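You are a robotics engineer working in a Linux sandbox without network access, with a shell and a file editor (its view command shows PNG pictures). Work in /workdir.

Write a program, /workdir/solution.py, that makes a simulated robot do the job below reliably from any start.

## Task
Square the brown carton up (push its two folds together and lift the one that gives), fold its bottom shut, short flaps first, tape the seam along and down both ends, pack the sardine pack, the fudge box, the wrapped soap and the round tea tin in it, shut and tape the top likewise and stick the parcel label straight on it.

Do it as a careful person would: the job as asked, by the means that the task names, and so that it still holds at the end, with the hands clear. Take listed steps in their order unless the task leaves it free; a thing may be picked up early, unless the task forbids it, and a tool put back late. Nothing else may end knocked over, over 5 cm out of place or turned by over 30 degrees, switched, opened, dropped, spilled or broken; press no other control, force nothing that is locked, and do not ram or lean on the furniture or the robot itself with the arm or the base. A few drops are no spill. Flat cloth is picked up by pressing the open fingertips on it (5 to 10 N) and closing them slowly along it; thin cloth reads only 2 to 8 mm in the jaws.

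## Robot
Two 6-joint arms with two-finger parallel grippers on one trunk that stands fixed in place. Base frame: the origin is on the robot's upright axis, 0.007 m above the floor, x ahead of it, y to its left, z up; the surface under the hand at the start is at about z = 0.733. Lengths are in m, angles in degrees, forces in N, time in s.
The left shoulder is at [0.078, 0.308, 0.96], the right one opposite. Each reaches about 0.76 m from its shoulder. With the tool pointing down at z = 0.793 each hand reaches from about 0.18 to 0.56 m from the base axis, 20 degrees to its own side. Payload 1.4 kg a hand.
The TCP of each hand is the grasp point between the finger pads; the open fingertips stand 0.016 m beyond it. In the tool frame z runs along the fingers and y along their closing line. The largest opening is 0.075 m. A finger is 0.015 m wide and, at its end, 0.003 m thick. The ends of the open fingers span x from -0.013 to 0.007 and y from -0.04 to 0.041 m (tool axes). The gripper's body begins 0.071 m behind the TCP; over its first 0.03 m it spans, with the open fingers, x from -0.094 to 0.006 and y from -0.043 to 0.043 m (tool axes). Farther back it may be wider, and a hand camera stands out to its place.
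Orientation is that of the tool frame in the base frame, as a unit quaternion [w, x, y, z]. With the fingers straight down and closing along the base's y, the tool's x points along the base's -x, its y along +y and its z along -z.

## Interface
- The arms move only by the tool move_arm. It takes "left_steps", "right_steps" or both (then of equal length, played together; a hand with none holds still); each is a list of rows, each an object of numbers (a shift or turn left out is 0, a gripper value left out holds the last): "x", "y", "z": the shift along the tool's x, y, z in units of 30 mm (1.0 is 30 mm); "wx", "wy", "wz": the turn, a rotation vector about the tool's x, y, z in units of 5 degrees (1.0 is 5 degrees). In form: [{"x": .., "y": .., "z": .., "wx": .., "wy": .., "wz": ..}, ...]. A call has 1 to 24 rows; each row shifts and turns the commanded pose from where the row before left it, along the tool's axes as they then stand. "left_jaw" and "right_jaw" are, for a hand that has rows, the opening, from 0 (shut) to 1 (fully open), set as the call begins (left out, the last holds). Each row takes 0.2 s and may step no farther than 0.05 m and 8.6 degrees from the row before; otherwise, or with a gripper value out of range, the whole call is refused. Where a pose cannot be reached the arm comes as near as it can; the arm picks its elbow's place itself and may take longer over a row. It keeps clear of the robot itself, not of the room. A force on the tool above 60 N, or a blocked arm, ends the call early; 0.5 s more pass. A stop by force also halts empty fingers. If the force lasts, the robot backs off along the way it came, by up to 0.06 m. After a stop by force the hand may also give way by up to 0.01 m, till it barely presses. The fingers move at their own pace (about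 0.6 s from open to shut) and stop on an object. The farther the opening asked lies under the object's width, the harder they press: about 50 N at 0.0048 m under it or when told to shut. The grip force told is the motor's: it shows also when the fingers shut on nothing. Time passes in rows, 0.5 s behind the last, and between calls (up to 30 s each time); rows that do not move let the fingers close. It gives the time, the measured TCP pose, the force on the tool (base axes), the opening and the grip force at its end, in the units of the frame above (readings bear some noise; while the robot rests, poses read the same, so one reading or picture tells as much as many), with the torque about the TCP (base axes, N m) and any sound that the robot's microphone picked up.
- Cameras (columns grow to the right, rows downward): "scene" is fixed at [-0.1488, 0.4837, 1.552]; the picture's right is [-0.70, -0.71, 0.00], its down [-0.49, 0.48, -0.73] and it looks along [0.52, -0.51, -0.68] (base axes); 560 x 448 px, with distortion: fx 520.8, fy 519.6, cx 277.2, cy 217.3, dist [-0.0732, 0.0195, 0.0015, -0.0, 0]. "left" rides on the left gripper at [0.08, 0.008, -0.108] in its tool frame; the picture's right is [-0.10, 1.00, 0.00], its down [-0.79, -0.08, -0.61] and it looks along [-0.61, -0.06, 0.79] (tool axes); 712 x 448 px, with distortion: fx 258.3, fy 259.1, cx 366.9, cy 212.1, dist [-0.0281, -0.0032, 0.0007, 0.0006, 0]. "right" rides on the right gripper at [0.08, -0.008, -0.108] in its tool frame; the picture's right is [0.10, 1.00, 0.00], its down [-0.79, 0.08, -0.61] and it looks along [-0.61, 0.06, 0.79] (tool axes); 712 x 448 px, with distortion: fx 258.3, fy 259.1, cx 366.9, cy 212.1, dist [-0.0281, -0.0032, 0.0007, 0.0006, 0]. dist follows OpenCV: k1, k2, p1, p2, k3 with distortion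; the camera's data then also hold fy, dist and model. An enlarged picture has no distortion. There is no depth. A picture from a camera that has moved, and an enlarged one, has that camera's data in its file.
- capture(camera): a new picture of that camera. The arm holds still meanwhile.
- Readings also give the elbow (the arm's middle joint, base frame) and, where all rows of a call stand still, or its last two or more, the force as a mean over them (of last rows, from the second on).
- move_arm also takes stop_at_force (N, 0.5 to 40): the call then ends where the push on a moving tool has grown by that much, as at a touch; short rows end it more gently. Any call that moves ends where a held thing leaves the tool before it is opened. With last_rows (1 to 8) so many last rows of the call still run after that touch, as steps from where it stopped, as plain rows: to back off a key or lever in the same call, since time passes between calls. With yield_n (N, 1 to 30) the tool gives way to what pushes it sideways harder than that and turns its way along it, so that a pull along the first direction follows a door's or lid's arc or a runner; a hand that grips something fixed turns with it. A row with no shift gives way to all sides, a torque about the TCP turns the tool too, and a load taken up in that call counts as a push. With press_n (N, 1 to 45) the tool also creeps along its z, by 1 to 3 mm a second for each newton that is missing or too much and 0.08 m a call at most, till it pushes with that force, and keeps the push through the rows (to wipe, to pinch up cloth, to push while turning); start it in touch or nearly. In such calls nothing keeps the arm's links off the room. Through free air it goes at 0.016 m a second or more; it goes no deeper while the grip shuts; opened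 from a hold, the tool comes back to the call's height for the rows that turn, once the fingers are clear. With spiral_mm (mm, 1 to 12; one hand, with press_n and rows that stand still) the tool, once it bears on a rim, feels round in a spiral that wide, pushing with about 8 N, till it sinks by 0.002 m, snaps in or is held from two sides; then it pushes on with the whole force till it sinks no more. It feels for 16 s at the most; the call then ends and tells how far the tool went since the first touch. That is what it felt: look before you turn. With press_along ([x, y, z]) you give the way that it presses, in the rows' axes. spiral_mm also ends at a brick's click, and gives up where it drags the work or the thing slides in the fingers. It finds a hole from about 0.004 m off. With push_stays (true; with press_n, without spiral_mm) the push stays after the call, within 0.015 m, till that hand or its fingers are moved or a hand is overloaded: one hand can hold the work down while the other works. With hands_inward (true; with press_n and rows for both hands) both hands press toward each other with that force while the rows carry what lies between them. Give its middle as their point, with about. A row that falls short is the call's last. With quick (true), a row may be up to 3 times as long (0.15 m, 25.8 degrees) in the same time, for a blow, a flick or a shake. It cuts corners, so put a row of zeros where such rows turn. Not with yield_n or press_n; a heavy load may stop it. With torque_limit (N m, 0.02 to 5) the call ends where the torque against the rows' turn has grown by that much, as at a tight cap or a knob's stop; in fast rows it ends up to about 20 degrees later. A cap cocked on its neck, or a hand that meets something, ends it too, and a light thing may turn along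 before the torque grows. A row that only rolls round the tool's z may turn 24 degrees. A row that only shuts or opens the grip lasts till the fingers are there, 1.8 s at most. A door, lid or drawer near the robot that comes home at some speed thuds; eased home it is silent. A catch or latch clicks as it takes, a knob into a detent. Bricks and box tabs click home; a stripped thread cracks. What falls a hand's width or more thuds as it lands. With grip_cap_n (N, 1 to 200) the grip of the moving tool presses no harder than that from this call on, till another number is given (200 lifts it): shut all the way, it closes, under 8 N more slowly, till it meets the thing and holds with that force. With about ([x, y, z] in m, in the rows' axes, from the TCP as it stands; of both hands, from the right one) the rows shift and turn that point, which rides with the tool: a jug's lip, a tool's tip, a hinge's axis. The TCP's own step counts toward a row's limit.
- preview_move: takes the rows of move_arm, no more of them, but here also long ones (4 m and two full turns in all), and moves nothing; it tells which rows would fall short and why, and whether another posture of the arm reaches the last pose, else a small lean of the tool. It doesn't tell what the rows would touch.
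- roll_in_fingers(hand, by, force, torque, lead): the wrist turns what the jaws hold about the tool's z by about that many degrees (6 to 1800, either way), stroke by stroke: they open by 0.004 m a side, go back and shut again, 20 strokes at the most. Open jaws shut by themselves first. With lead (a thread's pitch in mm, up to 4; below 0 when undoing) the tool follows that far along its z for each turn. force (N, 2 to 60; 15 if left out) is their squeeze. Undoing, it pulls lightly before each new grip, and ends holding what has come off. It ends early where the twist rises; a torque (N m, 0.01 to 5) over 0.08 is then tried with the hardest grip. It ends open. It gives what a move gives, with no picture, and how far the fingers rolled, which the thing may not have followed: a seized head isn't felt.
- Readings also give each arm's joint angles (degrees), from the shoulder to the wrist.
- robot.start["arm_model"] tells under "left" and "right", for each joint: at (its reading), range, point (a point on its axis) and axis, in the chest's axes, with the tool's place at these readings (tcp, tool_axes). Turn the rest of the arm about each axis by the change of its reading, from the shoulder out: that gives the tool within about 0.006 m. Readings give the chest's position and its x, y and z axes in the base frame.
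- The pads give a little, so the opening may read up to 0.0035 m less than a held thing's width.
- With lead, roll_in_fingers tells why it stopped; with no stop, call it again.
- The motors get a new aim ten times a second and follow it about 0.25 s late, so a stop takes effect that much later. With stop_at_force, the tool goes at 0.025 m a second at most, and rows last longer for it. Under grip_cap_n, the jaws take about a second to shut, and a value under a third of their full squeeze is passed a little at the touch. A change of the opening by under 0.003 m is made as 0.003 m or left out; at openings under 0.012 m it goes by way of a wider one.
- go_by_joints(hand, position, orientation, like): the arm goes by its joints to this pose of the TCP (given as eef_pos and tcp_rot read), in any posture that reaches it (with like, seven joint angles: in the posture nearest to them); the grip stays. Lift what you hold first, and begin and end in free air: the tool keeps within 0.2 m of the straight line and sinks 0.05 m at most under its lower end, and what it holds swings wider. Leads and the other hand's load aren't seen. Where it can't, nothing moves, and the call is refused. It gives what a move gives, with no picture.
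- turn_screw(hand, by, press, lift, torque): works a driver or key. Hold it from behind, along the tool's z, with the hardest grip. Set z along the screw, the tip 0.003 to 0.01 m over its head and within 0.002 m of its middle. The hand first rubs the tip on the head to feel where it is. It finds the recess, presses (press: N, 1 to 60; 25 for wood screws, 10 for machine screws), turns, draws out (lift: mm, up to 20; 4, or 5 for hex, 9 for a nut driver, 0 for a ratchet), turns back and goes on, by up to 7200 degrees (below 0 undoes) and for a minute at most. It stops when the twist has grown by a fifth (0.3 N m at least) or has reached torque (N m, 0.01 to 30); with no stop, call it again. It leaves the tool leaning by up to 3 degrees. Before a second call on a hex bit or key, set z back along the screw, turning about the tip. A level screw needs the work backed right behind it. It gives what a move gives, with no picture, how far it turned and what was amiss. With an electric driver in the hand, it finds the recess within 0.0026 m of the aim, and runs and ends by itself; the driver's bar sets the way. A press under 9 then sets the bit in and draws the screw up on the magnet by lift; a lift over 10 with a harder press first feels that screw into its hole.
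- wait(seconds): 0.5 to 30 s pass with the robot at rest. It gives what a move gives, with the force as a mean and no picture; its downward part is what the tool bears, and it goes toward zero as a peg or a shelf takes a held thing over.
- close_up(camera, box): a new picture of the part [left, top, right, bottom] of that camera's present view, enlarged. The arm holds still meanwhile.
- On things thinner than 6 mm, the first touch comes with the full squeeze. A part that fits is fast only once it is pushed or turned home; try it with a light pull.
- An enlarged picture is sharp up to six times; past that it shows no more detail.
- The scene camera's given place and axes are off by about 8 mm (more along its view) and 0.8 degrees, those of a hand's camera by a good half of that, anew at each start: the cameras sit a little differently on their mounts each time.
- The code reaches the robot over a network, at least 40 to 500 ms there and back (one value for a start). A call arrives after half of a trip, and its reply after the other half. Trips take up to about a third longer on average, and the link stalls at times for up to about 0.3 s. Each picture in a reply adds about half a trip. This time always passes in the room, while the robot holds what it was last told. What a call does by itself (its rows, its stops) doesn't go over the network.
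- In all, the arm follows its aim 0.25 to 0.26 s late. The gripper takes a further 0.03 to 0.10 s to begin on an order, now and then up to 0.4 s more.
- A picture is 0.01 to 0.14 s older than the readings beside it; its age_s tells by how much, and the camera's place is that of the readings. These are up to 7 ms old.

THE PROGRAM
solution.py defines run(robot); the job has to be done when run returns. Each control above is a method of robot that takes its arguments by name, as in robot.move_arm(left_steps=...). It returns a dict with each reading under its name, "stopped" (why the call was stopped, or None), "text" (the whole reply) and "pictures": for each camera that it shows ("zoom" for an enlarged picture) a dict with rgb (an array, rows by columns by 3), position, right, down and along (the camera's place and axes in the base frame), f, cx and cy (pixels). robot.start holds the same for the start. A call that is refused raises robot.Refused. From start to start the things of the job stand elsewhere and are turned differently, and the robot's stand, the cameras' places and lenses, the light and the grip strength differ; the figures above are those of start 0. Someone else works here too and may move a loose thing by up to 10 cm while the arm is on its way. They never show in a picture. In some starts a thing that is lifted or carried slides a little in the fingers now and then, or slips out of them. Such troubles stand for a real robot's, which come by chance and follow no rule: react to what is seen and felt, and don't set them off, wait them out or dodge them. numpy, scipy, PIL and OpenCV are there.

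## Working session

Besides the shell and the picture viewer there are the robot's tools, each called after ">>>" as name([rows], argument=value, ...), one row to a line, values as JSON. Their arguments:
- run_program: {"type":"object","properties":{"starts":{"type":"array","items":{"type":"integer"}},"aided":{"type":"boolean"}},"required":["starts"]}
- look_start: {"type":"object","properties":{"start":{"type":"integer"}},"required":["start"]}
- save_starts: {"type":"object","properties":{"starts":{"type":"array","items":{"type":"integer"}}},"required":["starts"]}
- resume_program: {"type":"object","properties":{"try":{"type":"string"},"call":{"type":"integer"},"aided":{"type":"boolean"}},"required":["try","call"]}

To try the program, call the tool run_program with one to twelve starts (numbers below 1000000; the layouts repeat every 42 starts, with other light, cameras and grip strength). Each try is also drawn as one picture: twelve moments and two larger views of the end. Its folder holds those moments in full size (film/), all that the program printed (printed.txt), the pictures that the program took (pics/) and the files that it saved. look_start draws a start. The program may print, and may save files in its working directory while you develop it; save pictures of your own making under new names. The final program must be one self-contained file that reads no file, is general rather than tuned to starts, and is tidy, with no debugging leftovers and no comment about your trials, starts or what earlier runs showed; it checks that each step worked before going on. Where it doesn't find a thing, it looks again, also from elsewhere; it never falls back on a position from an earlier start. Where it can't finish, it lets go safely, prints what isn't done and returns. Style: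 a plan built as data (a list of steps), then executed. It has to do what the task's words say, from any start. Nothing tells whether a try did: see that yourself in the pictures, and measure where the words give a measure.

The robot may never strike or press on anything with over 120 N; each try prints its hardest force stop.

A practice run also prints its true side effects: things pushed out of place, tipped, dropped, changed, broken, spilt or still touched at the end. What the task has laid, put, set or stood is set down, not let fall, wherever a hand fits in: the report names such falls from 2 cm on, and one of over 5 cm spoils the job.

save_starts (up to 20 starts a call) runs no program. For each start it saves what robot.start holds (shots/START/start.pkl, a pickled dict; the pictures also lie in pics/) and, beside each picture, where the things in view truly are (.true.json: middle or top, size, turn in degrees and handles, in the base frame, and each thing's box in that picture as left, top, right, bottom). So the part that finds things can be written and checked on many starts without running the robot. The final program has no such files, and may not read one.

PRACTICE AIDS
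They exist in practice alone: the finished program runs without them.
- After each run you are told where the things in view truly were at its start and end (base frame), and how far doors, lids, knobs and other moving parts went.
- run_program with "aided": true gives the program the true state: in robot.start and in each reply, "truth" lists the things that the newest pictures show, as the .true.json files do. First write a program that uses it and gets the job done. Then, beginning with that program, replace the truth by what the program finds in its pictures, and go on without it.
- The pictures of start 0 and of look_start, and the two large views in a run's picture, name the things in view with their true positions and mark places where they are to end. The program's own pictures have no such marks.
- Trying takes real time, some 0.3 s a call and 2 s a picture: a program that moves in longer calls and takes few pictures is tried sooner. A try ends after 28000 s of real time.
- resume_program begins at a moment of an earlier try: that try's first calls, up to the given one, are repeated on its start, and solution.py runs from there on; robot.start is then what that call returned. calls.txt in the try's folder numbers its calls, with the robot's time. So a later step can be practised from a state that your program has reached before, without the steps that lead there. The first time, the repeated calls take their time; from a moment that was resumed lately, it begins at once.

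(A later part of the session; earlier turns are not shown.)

```bash
cd /workdir; cat p/former.py
```

```text
from mover import *

# ---------------------------------------------------------------- forming the carton

# The corners of the shut fingers' tip, and the ways in which the fingers' edges run from them.
TIP_CORNERS, FINGER_EDGES = grid((0.0075, -0.0075), (-0.003, 0.003), [0]), grid((0, -1), (-0.29, 0.29), [-1])
PINCH, LOOSE, ASTRIDE, CARTON_WEIGHT = 0.05, 0.018, 0.046, 1.4

# The corner's angle in the flat carton, when the newly opened one is let go, and from where it springs back to square.
FLAT, SPRUNG, OVERBENT = 2, 60, 135.5

# Where both arms reach all round the flat carton: x, y and the heading of its length.
OPENING_SPOT = np.array([0.43, -0.24, 80])

# The same for the standing carton, whose best heading depends on the work.
WORK_SPOT, FOLDING, TAPING = np.array([0.41, -0.2]), 116, 128


def sheared(carton, corner, share=0.5):
    """The carton with another corner angle; it stays in place this share of the way from its front wall to its back wall."""
    other = bent(carton, {"corner": corner})
    shift = carton_plates(carton)["back"].pose[:3, 3] - carton_plates(other)["back"].pose[:3, 3]
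    return other._replace(pose=pose(share * shift) @ other.pose)


def tipped(carton):
    """The lying carton, with its bottom end raised."""
    edge = apply(carton.pose, [0, -(WIDTH + CARD) / 2, HEIGHT / 2 + FLAP])
    return carton._replace(pose=pose(edge, rot(carton.pose[:3, 0], 25)) @ pose(-edge) @ carton.pose)


def astride(corner):
    """The opening of jaws astride a fold with this angle."""
    return ASTRIDE * np.interp(corner, (55, 90, 105), (0.62, 1, 1.2))


def slant(turns, outward):
    """By how many degrees the shut fingers' foremost edge leans outward from upright."""
    edges = turns @ FINGER_EDGES.T
    return np.degrees(np.arctan2(outward @ edges, Z @ edges)).min(-1)


def tip_on(point, turns, *normals):
    """Tool poses whose shut fingertips touch, at the point, the faces with these normals."""
    return tip_at(point + sum((np.abs(n @ turns) @ [0.008, 0.003, 0])[..., None] * n for n in normals), turns)


class Former(Mover):
    """Opens the flat carton, stands it up and squares it."""

    def fold_push(self, side, carton, angles, other=None, but=()):
        """The way of a hand's shut tips at its fold, from above the table through these corner angles.

        Only a push on the very crease opens the carton, so the tips are so turned that, stood on the table, their foremost corner is level with it."""
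        G = ground(carton.pose, self.table)
        out = SIGN[side] * G[:3, 0]
        creases = [[-0.12, 0, CARD] - rot(Y, a) @ X * (0.17 if a < 80 else 0.145) if side == "right" else [0.12, 0, CARD] for a in (FLAT, *angles)]
        skew, tilt, roll = grid(range(-70, 71, 10), range(20, 57, 4), range(0, 360, 15)).T
        turns = rot(Z, heading(-out) + skew) @ rot(Y, 180 - tilt) @ rot(Z, roll)
        ends = TIP_CORNERS @ np.swapaxes(turns, 1, 2)
        behind, heights = (v - v.min(1, keepdims=True) for v in (ends @ out, ends[..., 2]))
        miss = np.where(behind < 0.001, np.abs(heights - creases[0][2]), 0).max(1)
        prefer = (miss / 0.001) ** 2 + (skew / 60) ** 2 + ((tilt - 38) / 20) ** 2 + np.maximum(0, 1 - slant(turns, out) / 8) ** 2
        n, along = grid(np.flatnonzero(prefer < 2.5), (0, -0.018, 0.018, -0.033, 0.033)).T
        turns, ends, behind, prefer = (v[n.astype(int)] for v in (turns, ends, behind, prefer))
        poses = [tip_at(apply(G, crease + along[:, None] * Y) - ends[np.arange(len(n)), behind.argmin(1)], turns) for crease in creases[1:]]
        poses = [pose(0.02 * out + 0.04 * Z) @ poses[0], pose(0.008 * out) @ poses[0]] + poses
        stages = [Stage(P, 0, self.solids("carton", *but), moved(pose(-0.012 * out), shape("carton", bent(carton, {"corner": a}))), other=other)
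                  for P, a in zip(poses, [angles[0], angles[0], *angles])]
        Q = self.arms[side].inverse(poses[2])[0]
        stages.append(Stage(pose(0.02 * Z) @ self.arms[side].forward(Q + self.give(side, Q, -30 * out)), 0, ()))
        return self.choose(side, stages, prefer + (along / 0.04) ** 2)

    def fold_pushes(self, carton, angles, but=()):
        left = self.fold_push("left", carton, angles, None, but)
        return [left, self.fold_push("right", carton, angles, self.arms["left"].inverse(left.poses[2])[0], but)]

    def straddle(self, carton, angles, other=None, but=()):
        """The way of the right hand onto the raised fold and through these corner angles, with a fingertip on each wall beside it."""
        G, stages = ground(carton.pose, self.table), []
        apart = ANY_TURN[:, :, 1] * np.sign(ANY_TURN[:, 2, 1:2])
        inward, up = (ASTRIDE * apart @ G[:3, ::2]).T
        upper = np.outer(inward, X) + 0.008 * np.abs(ANY_TURN[:, :, 0] @ G[:3, :3]) * [-1, 0, 1]
        for a in angles:
            plates = carton_plates(bent(carton, {"corner": a}))
            top = apply(inv(G), corners([plates["back"]]))
            poses = tip_at(apply(G, [top[:, 0].min(), 0, top[:, 2].max()] + upper) - astride(a) / 2 * apart, ANY_TURN)
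            stages.append(Stage(poses, astride(a), self.solids("carton", *but), moved(G @ pose([0.008, 0, -0.004]) @ inv(G), plates.values()), other=other))
        stages.insert(0, stages[0]._replace(poses=pose(0.025 * Z - 0.035 * G[:3, 0]) @ stages[0].poses, opening=ASTRIDE))
        return self.choose("right", stages, (np.maximum(0, 0.032 - upper[:, 0]) / 0.008) ** 2 + (np.maximum(0, 0.028 - up) / 0.008) ** 2)

    def feel_table(self, choices):
        """Ease the tips onto the table under their second poses. Gives their poses, raised or lowered so that those just touch it."""
        goals = {c.side: tip_on(np.r_[apply(c.poses[1], TIP)[:2], self.table], c.poses[1][:3, :3], Z) for c in choices}
        self.creep({side: pose(0.012 * Z) @ goal for side, goal in goals.items()}, tries=1, speed=0.07)
        self.move(goals, GENTLY, push={side: -4 * Z for side in goals})
        log("   table felt", [(mm(self.lag(side)), self.effort(side).round()) for side in goals])  #D
        if min(self.lag(side)[2] for side in goals) < -0.009:
            raise Failed("a fingertip met something above the table")
        return {c.side: pose((self.point(c.side)[2] + 0.001 - apply(c.poses[1], TIP)[2]) * Z) @ c.poses for c in choices}

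    def opening_cost(self, carton):
        """How hard the flat carton is to open and take where it lies, were the goods out of the way."""
        left, right = self.fold_pushes(carton, (FLAT, 25, 60, 88), GOODS)
        holding = self.straddle(carton, (25, 60, 100), but=GOODS)
        standing = self.stand_plan(bent(carton, {"corner": 94}), self.arms["right"].inverse(holding.poses[-1])[0], but=GOODS, most=2)[1]
        return max(choice.cost for choice in (left, right, holding, standing))

    def nudge_plan(self, carton, trouble):
        """The push on an edge that brings the flat carton nearest to where it is easily opened, if any does."""
        G, slab = ground(carton.pose, self.table) @ pose(-0.085 * X), np.array([0.206, 0.1355, 0.004])
        edge, along, aside, length = grid((0, 90, 180, 270), np.linspace(-0.88, 0.88, 7), (-11, 0, 11), (0.03, 0.06, 0.095)).T
        normals = rot(Z, edge) @ X
        points, ways = (normals + along[:, None] * np.cross(Z, normals)) * slab * [1, 1, 0], -rot(Z, edge + aside) @ X
        lever = np.cross(points, ways)[:, 2]
        twist = np.c_[ways, np.outer(lever / 0.12 ** 2, Z)] * (length / (1 + (lever / 0.12) ** 2))[:, None]
        places = [G @ nudge(share * twist) for share in (0, 0.25, 0.5, 0.75, 1)]
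        fixed, hands = self.solids("carton", *GOODS), [Solid(pose([0.245 * s, 0, 0.045]), (0.03, 0.02, 0.02)) for s in (1, -1)]

        def badness(P):
            yaw = np.degrees(np.arctan2(P[:, 1, 0], P[:, 0, 0]))
            return (((np.c_[P[:, :2, 3], yaw] - OPENING_SPOT) / [0.07, 0.12, 16]) ** 2).sum(1) + self.crowding(P, hands, fixed, 0.03, 9) / 5

        def squeeze(P):
            return self.crowding(P, [Solid(pose(0.01 * Z), slab)], self.solids("carton"), 0.015, 0.06)

        loss = badness(places[-1]) - badness(G[None]) + np.maximum(0, np.max([squeeze(P) for P in places[2::2]], 0) - squeeze(G[None])) + 3 * length

        def plan(n):
            out, choices = G[:3, :3] @ normals[n], []
            poses = [tip_on(apply(P[n], points[n] + 0.002 * Z), ANY_TURN, out, Z) for P in places]
            poses = [pose(0.014 * out + 0.045 * Z) @ poses[0], pose(0.012 * out) @ poses[0]] + poses
            for side in SIDES:
                J = self.arms[side].jacobian(self.arms[side].inverse(poses[4])[0], TIP)
                sinking = (J[:, 2] * (-out @ J) / STIFFNESS).sum(1) / (J[:, 2] ** 2 / STIFFNESS).sum(1)
                prefer = np.maximum(0, sinking) ** 2 + np.minimum(0, slant(ANY_TURN, out) / 25) ** 2 + 2 + 2 * ANY_TURN[:, 2, 2]
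                choices.append(self.choose(side, [Stage(P, 0, self.solids("carton")) for P in poses], prefer))
            choice = cheapest(choices)
            after = carton._replace(pose=places[-1][n] @ inv(G) @ carton.pose)
            return (choice.cost + min(self.opening_cost(after), 6)) / 3 if choice.cost < FAIR else 99, (choice, out, after)

        cost, made = cheapest_of(loss, plan, 60)
        log("   nudge", badness(G[None]), cost, made[0].side, made[0].cost, mm(made[2].pose[:2, 3]), heading(made[2].pose[:3, 0]))  #D
        return made if cost < min(trouble, 6) / 3 + 0.5 * (trouble > FAIR) else None

    def lay_handy(self, attempt):
        """Push the flat carton by its edges to where both hands can get at it, and move the goods that are in the way."""
        if not lying(self.carton):
            return
        standing = resting(bent(self.carton, {"corner": 90})._replace(pose=self.carton.pose @ turn(X, 90)), self.table)
        places, cost = self.work_spots([standing], but=GOODS)
        work = Solid(places[cost.argmin()] @ standing.pose, (LENGTH / 2 + 0.065, WIDTH / 2 + 0.04, 0.3))
        self.make_room(work, Solid(ground(self.carton.pose, self.table) @ pose(-0.085 * X), (0.3, 0.1, 0.3)))
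        for pushes in range(9 * (angle(self.carton, "corner") < 14)):
            trouble = self.opening_cost(self.watch())
            log("   opening cost", trouble)  #D
            plan = pushes < 8 and trouble > (1.8 if pushes else 2.5) and self.nudge_plan(self.carton, trouble)
            if not plan:
                break
            choice, out, after = plan
            self.make_way(choice)
            self.come_to([choice])
            way = self.feel_table([choice])[choice.side]
            for goal in way[1:]:
                self.creep({choice.side: goal}, 0.002, 2, 5, {choice.side: [out, np.cross(Z, out)]}, speed=0.05)
                log("     push", mm(self.point(choice.side)[2] - self.table), mm(self.lag(choice.side)), self.effort(choice.side).round())  #D
                if np.linalg.norm(self.effort(choice.side)) > 9:
                    break
            self.move({choice.side: pose(0.01 * out + 0.05 * Z) @ self.hand(choice.side)})
            self.things["carton"] = after
            self.step_back(choice.side)
        G, hand = ground(self.carton.pose, self.table), np.vstack(hand_parts(0))
        low = carry(inv(G) @ self.fold_push("left", self.carton, (FLAT, 88), but=GOODS).poses[1], hand)
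        low = low[low[:, 2] - hand[:, 3] < 0.06]
        if self.fold_push("left", self.carton, (FLAT, 88)).cost > 2:
            self.make_room(Solid(G @ pose((low.min(0) + low.max(0)) / 2), np.ptp(low, axis=0) / 2 + [0.04, 0.04, 0.3]), work)

    def push_folds(self, goals, span, force, corner, speed=0.07, rest=0, **options):
        """Move the hands on, while the right one pushes along its wall and the left one holds against that."""
        along = force * (math.cos(math.radians(corner)) * span - math.sin(math.radians(corner)) * Z)
        self.move(goals, speed, rest, push={"left": -max(along @ span, 0) * span - min(2, 0.4 * force) * Z, "right": along}, **options)
        self.things["carton"] = bent(self.carton, {"corner": corner})

    def leave_fold(self, span):
        """Draw the left tip out from under its fold."""
        self.move({"left": pose([0.012 * span + 0.001 * Z, 0.028 * span + 0.006 * Z, 0.028 * span + 0.05 * Z]) @ self.hand("left")}, 0.05)

    def seat_tips(self, choices):
        """Stand the right tip on the table, and push the carton up to it with the left one. Gives the hands' ways from there, and the way between them."""
        ways = self.feel_table(choices)
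        span = unit((self.point("left") - self.point("right")) * [1, 1, 0])
        ways["right"] = pose((self.point("right") - apply(ways["right"][2], TIP)) * [1, 1, 0]) @ ways["right"]
        self.move({"right": ways["right"][2]}, GENTLY, 2, push={"right": -3 * Z})
        stop = ((apply(ways["right"][2], TIP) - apply(choices[1].poses[2], TIP)) @ span - 0.006) * span
        self.move({"left": pose(0.012 * Z) @ ways["left"][1]}, 0.06)
        self.creep({"left": pose(0.0015 * Z) @ ways["left"][1]}, 0.0015, speed=0.04)
        self.creep({"left": pose(stop + 0.001 * Z) @ ways["left"][2]}, 0.002, 3, 3, {"left": np.cross(Z, span)}, speed=GENTLY)
        ways["left"] = pose((self.point("left") - apply(ways["left"][2], TIP)) * [1, 1, 0]) @ ways["left"]
        self.move({"left": ways["left"][2]}, GENTLY, 2, push={"left": -3 * Z - 2 * span})
        return ways, span

    def break_open(self, carton, attempt):
        """Push the carton's folds together, lift the right one till the creases yield, and let it sink back as far as it will."""
        angles = (FLAT, 12, 25, 40, 60, 75, 88, 100)
        choices = self.fold_pushes(carton, angles)
        log("   folds", why(*choices))  #D
        self.come_to(choices, most=2 * FAIR)
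        self.check_still(carton, 0.006)
        ways, span = self.seat_tips(choices)

        def goals(n):
            return {side: way[n] for side, way in ways.items()}

        most = 17 + 3 * attempt
        forces = np.interp(angles, (FLAT, 12, 25, 40, 75, 90), (0.7 * most, most, 15, 10, 5, 1.5))
        self.push_folds(goals(2), span, 0.3 * most, 20, GENTLY, 3)
        for n, force in enumerate(forces, 2):
            corner = angles[n - 2]
            self.push_folds(goals(n), span, force, corner, 0.07 if n > 2 else GENTLY, 3 * (n == 2))
            apart = np.linalg.norm(self.point("left") - self.point("right")) + 0.0007 * np.linalg.norm(self.effort("right")) - 0.008
            peek("truth", (n, force, mm(apart), [(mm(apply(inv(ground(carton.pose, self.table)), self.point(k))), self.effort(k).round()) for k in SIDES]))  #D
            if apart > 0.406 if corner > 35 else apart < abs(0.24 + 0.17 * np.exp(1j * math.radians(corner))) - 0.014:
                break
        else:
            self.wait(8)
        self.push_folds(goals(n), span, 1.5, corner, rest=2)
        away = pose([0.03 * Z - 0.02 * span, 0.09 * Z - 0.03 * span]) @ ways["right"][2]
        self.move({"right": np.r_[pose(-0.02 * Z) @ ways["right"][n:3:-1], away]}, 0.07)
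        self.leave_fold(span)
        self.step_back("right")
        if angle(self.watch(*[bent(carton, {"corner": a}) for a in (25, 42, 4)]), "corner") < 14:
            raise Failed("the carton did not open")

    def raise_walls(self, carton):
        """Lift the fold that has given till the walls stand upright, if the hands can get at it. The right hand stays on it, and holds the carton down."""
        corner = angle(carton, "corner")
        angles = [corner] + [a for a in (40, 58, 75, 90) if a > corner + 5] + [103, 95]
        left = self.fold_push("left", carton, (corner, 95))
        right = self.straddle(carton, angles, self.arms["left"].inverse(left.poses[2])[0])
        log("   astride", why(left, right))  #D
        if max(left.cost, right.cost) > 2 * FAIR:
            return False
        self.come_to([left, right], (0, ASTRIDE))
        self.check_still(carton, 0.008)
        span, anchor = ground(carton.pose, 0)[:3, 0], pose(0.001 * Z) @ self.feel_table([left])["left"][2]
        self.creep({"left": anchor, "right": right.poses[1]}, 0.004, 2, 3, {"left": [X, Y]}, speed=0.04)
        for corner, goal in zip(angles, right.poses[1:]):
            self.push_folds({"left": anchor, "right": goal}, span, 2.5 + 1.5 * (corner == 95), min(corner, 85), jaws={"right": astride(corner)})
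            self.shoot("scene") if corner > 70 else None  #D
            peek("truth", (corner, [(mm(self.lag(k)), self.effort(k).round()) for k in SIDES])) if corner > 70 else None  #D
            if corner > 100:
                self.wait(5)
        self.leave_fold(span)
        self.step_back("left")
        if not 70 < angle(self.watch(*[bent(self.carton, {"corner": a}) for a in (94, 60, 30)], free=["left"]), "corner") < 115:
            raise Failed("the walls did not stay upright")
        return True

    def pinch_for(self, side, hinge, cartons, others=(), alone=False, slip_out=False):
        """The best way for a hand to pinch a flap and take the carton through these states.

        Alone, it must hold the carton over its middle, or that swings down. It may leave by slipping out backwards, with the jaws just loose."""
        lean, flip, off, skew = grid(range(-70, 71, 10), (0, 180), np.linspace(-1, 1, 7), (0, -12, -24) if alone else [0]).T
        plates = [carton_plates(carton) for carton in cartons]
        flaps = [P.pop(hinge) for P in plates]
        at, turns = np.outer(off * (flaps[0].half[0] - (0.02 if slip_out else 0.035)), X) + (FLAP / 2 - 0.018) * Z, rot(Y, 180 + lean) @ rot(Z, flip)
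        entry, held, out = pose(at, rot(X, skew) @ turns), pose(at, turns), pose(0.055 * Z - 0.015 * turns[:, :, 2])
        solids, rests = self.solids("carton"), [list(P.values()) for P in plates]
        stages = [Stage(flaps[0].pose @ out @ entry, PINCH, solids + rests[0] + flaps[:1]), Stage(flaps[0].pose @ entry, PINCH, solids, rests[0])]
        stages += [Stage(flap.pose @ held, CARD, solids, rest) for flap, rest in zip(flaps[1:], rests[1:])]
        leaving = (held @ pose(-0.075 * Z), LOOSE) if slip_out else (out @ held, PINCH)
        stages.append(Stage(flaps[-1].pose @ leaving[0], leaving[1], solids + rests[-1] + flaps[-1:] * slip_out))
        stages[:len(others)] = [stage._replace(other=q) for stage, q in zip(stages, others)]
        lever = at[:, 0] - apply(inv(flaps[-1].pose), sheared(cartons[-1], 90).pose[:3, 3])[0]
        return self.choose(side, stages, 0.5 * off ** 2 + (lean / 80) ** 2 + (skew / 30) ** 2 + alone * (lever / 0.07) ** 4)

    def work_spots(self, cartons, yaw=FOLDING, step=0.02, yaws=None, but=()):
        """Moves for the standing carton in these states, and what each costs for lack of room and of reach. The first leaves it in place."""
        B = sheared(cartons[0], 90).pose
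        steps = np.r_[[[*(B[:2, 3] - WORK_SPOT), heading(B[:3, 0])]], grid(*[np.arange(-4, 5) * step] * 2, yaws or yaw + np.arange(-3, 4) * 200 * step)]
        places = pose(np.c_[WORK_SPOT + steps[:, :2], np.zeros(len(steps))], rot(Z, wrap(steps[:, 2] - steps[0, 2], 180))) @ pose(-B[:3, 3] * [1, 1, 0])
        unhandy = ((steps[:, :2] / 0.045) ** 2).sum(1) + np.minimum((wrap(steps[:, 2] - yaw, 180) / 6) ** 2, 4)
        return places, np.max([self.crowding(places, shape("carton", c), self.solids("carton", *but), 0.045, 0.03) for c in cartons], 0) + unhandy * min(1, 0.02 / step) ** 2

    def pinch(self, carton, choices):
        self.come_to(choices, (PINCH, PINCH))
        self.check_still(carton)
        self.creep({c.side: c.poses[1] for c in choices}, 0.004, 2, 5)
        for c in choices:
            if not 0.0012 < self.grip(c.side, 0) < 0.0065:
                raise Failed("the jaws missed the flap")

    def take_through(self, cartons, choices, numbers):
        """Take the pinched carton through those of its states."""
        for n in numbers:
            self.things["carton"], landing = cartons[n], n == len(cartons) - 1
            for c in choices:
                middle = apply(inv(c.poses[n + 1]), sheared(cartons[n], 90).pose[:3, 3]) if len(choices) == 1 else TIP
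                self.load[c.side] = Load(weight=0 if landing else CARTON_WEIGHT / len(choices), middle=middle)
            self.move({c.side: c.poses[n + 1] for c in choices}, 0.035 if landing else 0.1)
            self.shoot("scene")  #D
            peek("truth", (mm(cartons[n].pose[:3, 3] - self.table * Z), cartons[n].form[0], [(mm(self.opening(c.side)), mm(self.lag(c.side))) for c in choices]))  #D
            if min(self.opening(c.side) for c in choices) < 0.001:
                raise Failed("the flap slipped out of the jaws")

    def let_go(self, choices):
        for c in choices:
            self.grip(c.side, PINCH)
        self.move({c.side: c.poses[-1] for c in choices})
        self.step_back(*[c.side for c in choices])

    def stand_plan(self, carton, holder=None, attempt=0, but=(), most=60):
        """How a hand can take the open carton by a bottom flap and stand it where there is room: its states, and the hand's way.

        If the right arm holds it at first, with the joints given, that falls to the left hand."""
        corner = angle(carton, "corner")
        first, slack = (tipped(carton), min(corner, SPRUNG)) if lying(carton) else (resting(carton, self.table + 0.03), corner)
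        standing = resting(carton._replace(pose=carton.pose @ turn(X, 90 * lying(carton))), self.table)
        places, cost = self.work_spots([sheared(standing, slack, 1)], FOLDING, 0.04, range(58, 150, 15), but)
        sides, others = (SIDES, ()) if holder is None else (["left"], [holder] * 2)

        def plan(n):
            way = [resting(carton._replace(pose=P), self.table + 0.05) for P in blend(first.pose, places[n] @ standing.pose, np.array([0.3, 0.65, 1]))]
            way = [sheared(c, slack + share * (corner - slack), 1) for c, share in zip([first, *way], (0.45, 0.3, 0.15, 0))]
            cartons = [carton, *way, resting(way[-1], self.table)]
            choice = cheapest(self.pinch_for(side, (wall, "bottom"), cartons, others, True) for side in sides for wall in LONG[:2 - lying(carton)])
            return choice.cost + sum(self.crowding(pose()[None], shape("carton", c), self.solids("carton", *but), 0.02, 1)[0] for c in way[1:3]), (cartons, choice)

        return cheapest_of(cost + np.random.default_rng(attempt).uniform(0, 0.7, len(cost)), plan, most)[1]

    def stand(self, carton, attempt, held=False):
        """Stand the carton on its top flaps where there is room. If it is held, the right hand lets go once the left one has it."""
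        cartons, choice = self.stand_plan(carton, self.joints("right") if held else None, attempt)
        log("   stand", why(choice), mm(cartons[-1].pose[:2, 3]), heading(cartons[-1].pose[:3, 0]))  #D
        if held:
            self.pinch(carton, [choice])
            self.ease("right")
            self.move({"right": pose(0.04 * Z - 0.04 * carton.pose[:3, 0]) @ self.hand("right")}, jaws={"right": ASTRIDE + 0.012})
        self.make_way(choice, [solid for c in cartons for solid in shape("carton", c)])
        if not held:
            self.pinch(carton, [choice])
        self.take_through(cartons, [choice], range(1, 6))
        self.let_go([choice])
        return self.watch(*[sheared(self.carton, angle(self.carton, "corner") + more, 1) for more in (0, -10, 25)])

    def open_up(self, attempt):
        """Open the flat carton, and stand it up."""
        if lying(self.watch()):
            if angle(self.carton, "corner") < 14:
                self.break_open(self.carton, attempt)
            held = self.raise_walls(self.carton)
            self.stand(self.carton, attempt, held)

    def shear_to(self, corner, carton, holds):
        """Work the hands, which hold walls of the carton in this state, till it shows that corner. Gives the corner that it shows."""
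        aim, planned = angle(carton, "corner"), carton_plates(carton)
        for left in range(4)[::-1]:
            seen = angle(self.watch(carton, free=()), "corner")
            if abs(seen - corner) < 1 or not left:
                return seen
            aim += np.clip(corner - seen, -6, 6)
            wanted = carton_plates(sheared(carton, aim))
            self.move({side: wanted[wall].pose @ inv(planned[wall].pose) @ hand for side, wall, hand in holds}, GENTLY)

    def square_plan(self, carton, attempt):
        """How both hands can lean the walls over and set the carton down square where there is room: its states, the walls that they hold, and their ways."""
        states = [sheared(carton, a) for a in (90, OVERBENT + 2, 92)]
        places, cost = self.work_spots(states[:2])

        def plan(n):
            cartons = [carton, carton] + [c._replace(pose=places[n] @ c.pose) for c in states + states[:1]]
            cartons[1:-1], found = [resting(c, self.table + 0.015) for c in cartons[1:-1]], []
            for first in LONG:
                left = self.pinch_for("left", (first, "bottom"), cartons)
                for second in sorted(set(WALLS) - {first}) if left.cost < DOABLE else ["left"]:
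                    right = self.pinch_for("right", (second, "bottom"), cartons, self.arms["left"].inverse(left.poses)[0])
                    found.append((left.cost + right.cost + 1.5 * (second in SHORT), (cartons, (first, second), [left, right])))
            return cheapest(found)

        return cheapest_of(cost + np.random.default_rng(attempt).uniform(0, 0.5, len(cost)), plan, 4)[1]

    def square(self, attempt):
        """With a flap in each hand, lean the walls the other way till the creases yield, and set the carton down square."""
        carton = self.watch()
        cost = self.work_spots([carton])[1]
        if abs(angle(carton, "corner") - 90) < 2 and cost[0] < cost.min() + 2:
            return
        cartons, walls, choices = self.square_plan(carton, attempt)
        if max(c.cost for c in choices) > 2 * FAIR:
            carton = self.stand(carton, attempt)
            cartons, walls, choices = self.square_plan(carton, attempt)
        log("   true", walls, why(*choices), mm(cartons[-1].pose[:2, 3]), heading(cartons[-1].pose[:3, 0]))  #D
        self.pinch(carton, choices)
        self.take_through(cartons, choices, (1, 2, 3))
        self.shear_to(OVERBENT, cartons[3], [(c.side, wall, c.poses[4]) for c, wall in zip(choices, walls)])
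        self.wait(30)
        self.take_through(cartons, choices, (4, 5))
        self.shear_to(92, cartons[5], [(c.side, wall, c.poses[6]) for c, wall in zip(choices, walls)])
        self.let_go(choices)
        if abs(angle(self.watch(), "corner") - 90.5) > 3 + 0.7 * attempt:
            raise Failed("the carton did not stay square")
```

```bash
cd /workdir; cat p/rig.py
```

```text
from models import *

# ---------------------------------------------------------------- driving the robot

CAMERAS = SIDES + ("scene",)
OPEN, GENTLY = 0.075, 0.025

# The whole trim holds that of each arm, and then the scene camera's nudge.
ARM_SPREAD = np.repeat([0.009, 0.04, 0.0045, 0.007, 0.0025, 0.007], 3)
TRIM_SPREAD = np.r_[ARM_SPREAD, ARM_SPREAD, 0.008, 0.008, 0.014, [0.014] * 3]
TRIM_OF = {"left": slice(0, 18), "right": slice(18, 36), "scene": slice(36, 42)}

# What a hand carries, in the tool frame: balls that cover it, its weight and where that acts, and the point that it works with;
# then its name, the thing itself, and the tool's pose in its level frame.
Load = namedtuple("Load", "balls weight middle point name thing grip", defaults=(np.zeros((0, 4)), 0.0, TIP, TIP, None, None, None))
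Shot = namedtuple("Shot", "camera picture joints openings")


class Failed(Exception):
    """Something did not go as it should; the step may be tried again."""


def trimmed_eye(shot, trim):
    own = trim[..., TRIM_OF[shot.camera]]
    if shot.camera == "scene":
        return pose(shot.picture["position"], axes(shot.picture["along"], shot.picture["right"])) @ nudge(own)
    arm = Arm(shot.camera, own)
    return arm.forward(shot.joints[shot.camera] + arm.offsets) @ arm.mount


def trim_effect(shot, trim):
    """How each value of the trim nudges the shot's camera."""
    return offset(trimmed_eye(shot, trim), trimmed_eye(shot, trim + 1e-4 * np.eye(len(trim)))).T / 1e-4


class Rig:
    """The robot with true poses in and out: it makes up for joint offsets, friction and softness."""

    def __init__(self, robot):
        self.robot, self.reply, self.sounds, self.wariness = robot, robot.start, "", 0.0
        self.scene = robot.start["pictures"]["scene"]
        self.set_trim(0 * TRIM_SPREAD, np.diag(TRIM_SPREAD ** 2))
        self.greys = {camera: [] for camera in CAMERAS}
        self.load = {side: Load() for side in SIDES}
        self.friction = {side: FRICTION for side in SIDES}
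        self.sent, self.aim, self.drag, self.bias, self.push = {}, {}, {}, {}, {}
        self.restart(*SIDES)

    def set_trim(self, trim, doubt):
        self.trim, self.trim_doubt = trim, doubt
        self.arms = {side: Arm(side, trim[TRIM_OF[side]]) for side in SIDES}

    def restart(self, *sides):
        """Take the measured poses as the commanded ones, as the robot does after a stop."""
        for side in sides:
            self.sent[side], self.aim[side] = self.reading(side), self.joints(side)
            self.drag[side], self.bias[side], self.push[side] = np.zeros(6), np.zeros(6), np.zeros(3)

    def regain(self, side):
        """Command a hand to where it is, since its command isn't known after a row that fell short."""
        here = self.reply
        self.restart(side)
        self.call("go_by_joints", hand=side, position=here[side + "_eef_pos"], orientation=here[side + "_tcp_rot"], like=here[side + "_joint angles"])

    def call(self, control, **arguments):
        try:
            reply = getattr(self.robot, control)(**arguments)
        except self.robot.Refused as refusal:
            raise Failed(f"{control} was refused: {refusal}") from refusal
        peek("call", self, control, reply)  #D
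        if "left_eef_pos" in reply:
            self.reply = reply
        self.sounds += " ".join(line for line in reply["text"].split("\n") if "heard" in line)
        return reply

    def reading(self, side):
        return pose(self.reply[side + "_eef_pos"], Rotation.from_quat(np.roll(self.reply[side + "_tcp_rot"], -1)).as_matrix())

    def joints(self, side):
        return AS_READ[side].inverse(self.reading(side))[0] + self.arms[side].offsets

    def hand(self, side):
        return self.arms[side].forward(self.joints(side))

    def point(self, side):
        """Where the fingertips, or the working point of what they hold, are."""
        return apply(self.hand(side), self.load[side].point)

    def lag(self, side):
        """From the working point to where it should be."""
        return apply(self.arms[side].forward(self.aim[side]), self.load[side].point) - self.point(side)

    def opening(self, side):
        return self.reply[side + "_grip_width"]

    def is_empty(self, side):
        """Whether the jaws stand open or shut, with nothing that they are meant to hold."""
        return not (0.0005 < self.opening(side) < 0.015 or self.load[side].name or self.load[side].weight)

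    def give(self, side, q, force):
        """How far the joints yield under the hand's load and this push."""
        load = self.load[side]
        torque = np.einsum("...ij,...i", self.arms[side].jacobian(q, load.point), force) + load.weight * self.arms[side].jacobian(q, load.middle)[..., 2, :]
        return torque / STIFFNESS

    def rubbing(self, side, q):
        """How far friction holds the joints back, going the way they last went."""
        return self.drag[side] * self.friction[side] * [1, 1 + 0.8 * max(math.sin(q[1]), -0.3), 1, 1, 1, 1]

    def effort(self, side):
        """The force that the working point exerts, as the joints' yielding shows it."""
        q = self.joints(side)
        strain = AS_READ[side].inverse(self.sent[side])[0] + self.arms[side].offsets - q - self.give(side, q, np.zeros(3)) - self.rubbing(side, q)
        return np.linalg.lstsq(self.arms[side].jacobian(q, self.load[side].point).T / (STIFFNESS * FRICTION)[:, None], strain / FRICTION, rcond=None)[0]

    def leads(self, side, path, forces):
        """By how much the command must run ahead of each joint vector, against friction and softness."""
        at, drags = self.joints(side), []
        for q in path + 0.2 * (self.give(side, path, forces) - self.give(side, path, self.push[side])):
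            moving = 1 - np.exp(-((q - at) / 0.004) ** 2)
            self.drag[side] = self.drag[side] + moving * (np.sign(q - at) - self.drag[side])
            at = at + moving * (q - at)
            drags.append(self.rubbing(side, q))
        return np.array(drags) + self.bias[side] - self.arms[side].offsets + self.give(side, path, forces)

    def learn_friction(self, side):
        """After a move through free air: joints that fell short have more friction than was thought."""
        short = np.clip((self.aim[side] - self.joints(side)) * self.drag[side] ** 3, -0.015, 0.015)
        self.friction[side] = np.clip(self.friction[side] + 0.2 * short, 0.3 * FRICTION, 2.5 * FRICTION)

    def play(self, paths, push=None, jaws=None, **options):
        """Take the arms through joint vectors, one a row, while their pushes change to the given ones."""
        commands = {}
        for side, path in paths.items():
            forces = np.linspace(self.push[side], (push or {}).get(side, np.zeros(3)), len(path) + 1)[1:]
            wanted = admissible(side, path + self.leads(side, path, forces), max(self.opening(side), (jaws or {}).get(side, 0)))
            commands[side] = np.vstack([AS_READ[side].inverse(self.sent[side])[0], wanted])
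            self.aim[side], self.push[side] = path[-1], forces[-1]
        steps = [gap(P[:-1], P[1:]) for side, Q in commands.items() for P in [AS_READ[side].forward(Q)]]
        parts = np.max([np.maximum(far / 0.046, turned / 8) for far, turned in steps], 0).astype(int) + 1
        poses = {side: AS_READ[side].forward(np.concatenate([np.linspace(a, b, n + 1)[1:] for a, b, n in zip(Q, Q[1:], parts)]))
                 for side, Q in commands.items()}
        options.update({side + "_jaw": float(np.clip(width / OPEN, 0, 1)) for side, width in (jaws or {}).items()})
        for first in range(0, parts.sum(), 24):
            for side, P in poses.items():
                P = np.array([self.sent[side], *P[first:first + 24]])
                rows = offset(P[:-1], P[1:]) / np.repeat([0.03, math.radians(5)], 3)
                options[side + "_steps"] = [dict(zip(("x", "y", "z", "wx", "wy", "wz"), row)) for row in rows.tolist()]
            reply = self.call("move_arm", **options)
            self.sent.update({side: P[first:first + 24][-1] for side, P in poses.items()})
            log("     strain", {k: (mm(gap(self.sent[k], self.reading(k))[0]), round(gap(self.sent[k], self.reading(k))[1])) for k in poses}, parts.sum()) if max(gap(self.sent[k], self.reading(k))[0] for k in poses) > 0.1 else None  #D
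            if any(f"{side} hand): the held thing left" in (reply["stopped"] or "") and self.is_empty(side) for side in SIDES):
                done = sum(np.linalg.norm(path - self.joints(side), axis=1) for side, path in paths.items()).argmin()
                self.sent = {side: self.reading(side) for side in SIDES}
                return self.play({side: paths.get(side, np.array([self.aim[side]] * len(parts)))[done:] for side in SIDES}, self.push)
            if reply["stopped"]:
                self.restart(*SIDES)
                raise Failed(reply["stopped"])
            if "out of reach" in reply["text"]:
                self.wariness += 0.008
                self.restart(*paths)
                for side in paths:
                    self.regain(side)
                raise Failed("a pose was out of reach")
        for side in paths:
            if np.linalg.norm(self.lag(side)) > 0.055:
                log("   lag", mm(self.lag(side)), self.effort(side).round())  #D
                raise Failed(f"the {side} hand was held up")

    def move(self, goals, speed=0.12, rest=0, **options):
        """Move hands in straight lines to a pose each, or through equally many."""
        ways = {side: np.array([self.arms[side].forward(self.aim[side]), *np.reshape(goal, (-1, 4, 4))]) for side, goal in goals.items()}
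        steps = [gap(P[:-1], P[1:]) for P in ways.values()]
        parts = np.max([np.maximum(far, turned / 250) / (0.2 * speed) for far, turned in steps], 0).astype(int) + 1
        paths = {}
        for side, P in ways.items():
            poses = np.concatenate([blend(A, B, np.linspace(0, 1, n + 1)[1:]) for A, B, n in zip(P, P[1:], parts)] + [P[-1:]] * rest)
            paths[side], margin = self.arms[side].inverse(poses)
            if margin.min() < -8:
                raise Failed(f"the {side} arm cannot go that way")
        self.play(paths, **options)

    def creep(self, goals, within=0.003, tries=3, most=12.0, loose=None, **options):
        """Move, then make up for what the hands lack, but not along the loose ways or beyond a force. True if they got there."""
        for left in range(tries)[::-1]:
            self.move(goals, **options)
            goals, lacks = {side: self.arms[side].forward(self.aim[side]) for side in goals}, {}
            for side, goal in goals.items():
                ways = np.reshape((loose or {}).get(side, []), (-1, 3))
                goal = pose(-ways.T @ ways @ self.lag(side)) @ goal
                far, turned = gap(goal @ pose(self.load[side].point), self.hand(side) @ pose(self.load[side].point))
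                if max(far, 0.0012 * turned) > within:
                    lacks[side] = np.clip(self.arms[side].inverse(goal)[0] - self.joints(side), -0.15, 0.15)
            if not lacks:
                return True
            for side, lack in lacks.items() if left else ():
                strain = np.linalg.norm(self.effort(side) - self.push[side]) / most
                kept = np.median([0 * lack, self.bias[side], self.bias[side] + lack], 0)
                self.bias[side] = np.where(lack * self.drag[side] > 0, self.bias[side] + lack, kept) / max(1, strain)
        return False

    def ease(self, *sides, **push):
        """Let hands stay where they are, with no strain left in the arms but the pushes given."""
        self.bias.update({side: np.zeros(6) for side in sides})
        self.play({side: np.array([self.joints(side)] * 3) for side in sides}, push)

    def lift_off(self, side):
        """Take fingertips off what they press on: backwards, as they may have dug in, and up."""
        self.ease(side)
        self.move({side: pose(np.outer([0.004, 0.03], Z)) @ self.hand(side) @ pose(-0.02 * Z)}, 0.05)

    def grip(self, side, width, force=200):
        """Set the jaws and give the opening that they come to. Opening leaves the cap on their force as it is."""
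        cap = {} if width else {"grip_cap_n": force}
        for _ in range(1 if force > 50 else 8):
            before = self.opening(side)
            self.play({side: np.array([self.aim[side]] * (4 if force > 50 else 10))}, self.push, {side: width}, **cap)
            if abs(self.opening(side) - before) < 0.001:
                break
        return self.opening(side)

    def wait(self, seconds):
        self.call("wait", seconds=seconds)

    def snapshot(self, camera, picture):
        return Shot(camera, picture, {side: self.joints(side) - self.arms[side].offsets for side in SIDES}, {side: self.opening(side) for side in SIDES})

    def shoot(self, camera, around=None):
        """A new picture; the scene camera's is enlarged to the points given."""
        if around is not None and camera == "scene":
            size = np.array(self.scene["rgb"].shape[1::-1])
            local = apply(inv(trimmed_eye(self.snapshot(camera, self.scene), self.trim)), around)
            pixels = local[:, :2] / local[:, 2:] * self.scene["f"] + [self.scene["cx"], self.scene["cy"]]
            half = size * np.clip((0.5 * np.ptp(pixels, axis=0) + 25) / size, 0.1, 0.5).max()
            middle = np.clip((pixels.min(0) + pixels.max(0)) / 2, half, size - half)
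            box = np.r_[middle - half, middle + half].astype(int).tolist()
            return self.snapshot(camera, self.call("close_up", camera=camera, box=box)["pictures"]["zoom"])
        return self.snapshot(camera, self.call("capture", camera=camera)["pictures"][camera])

    def view(self, shot):
        effect, camera = trim_effect(shot, self.trim), shot.camera
        play = np.repeat([0.0004, 0.0004] if camera == "scene" else np.multiply([0.0015, 0.005], 1 + np.linalg.norm(self.push[camera]) / 3), 3)
        lumps = [lump for side in SIDES for lump in self.arms[side].lumps(shot.joints[side] + self.arms[side].offsets, shot.openings[side], side == camera)]
        return View(shot.picture, trimmed_eye(shot, self.trim), np.linalg.cholesky(effect @ self.trim_doubt @ effect.T + np.diag(play ** 2)),
                    lumps, np.median(self.greys[camera], 0) if self.greys[camera] else None)
```

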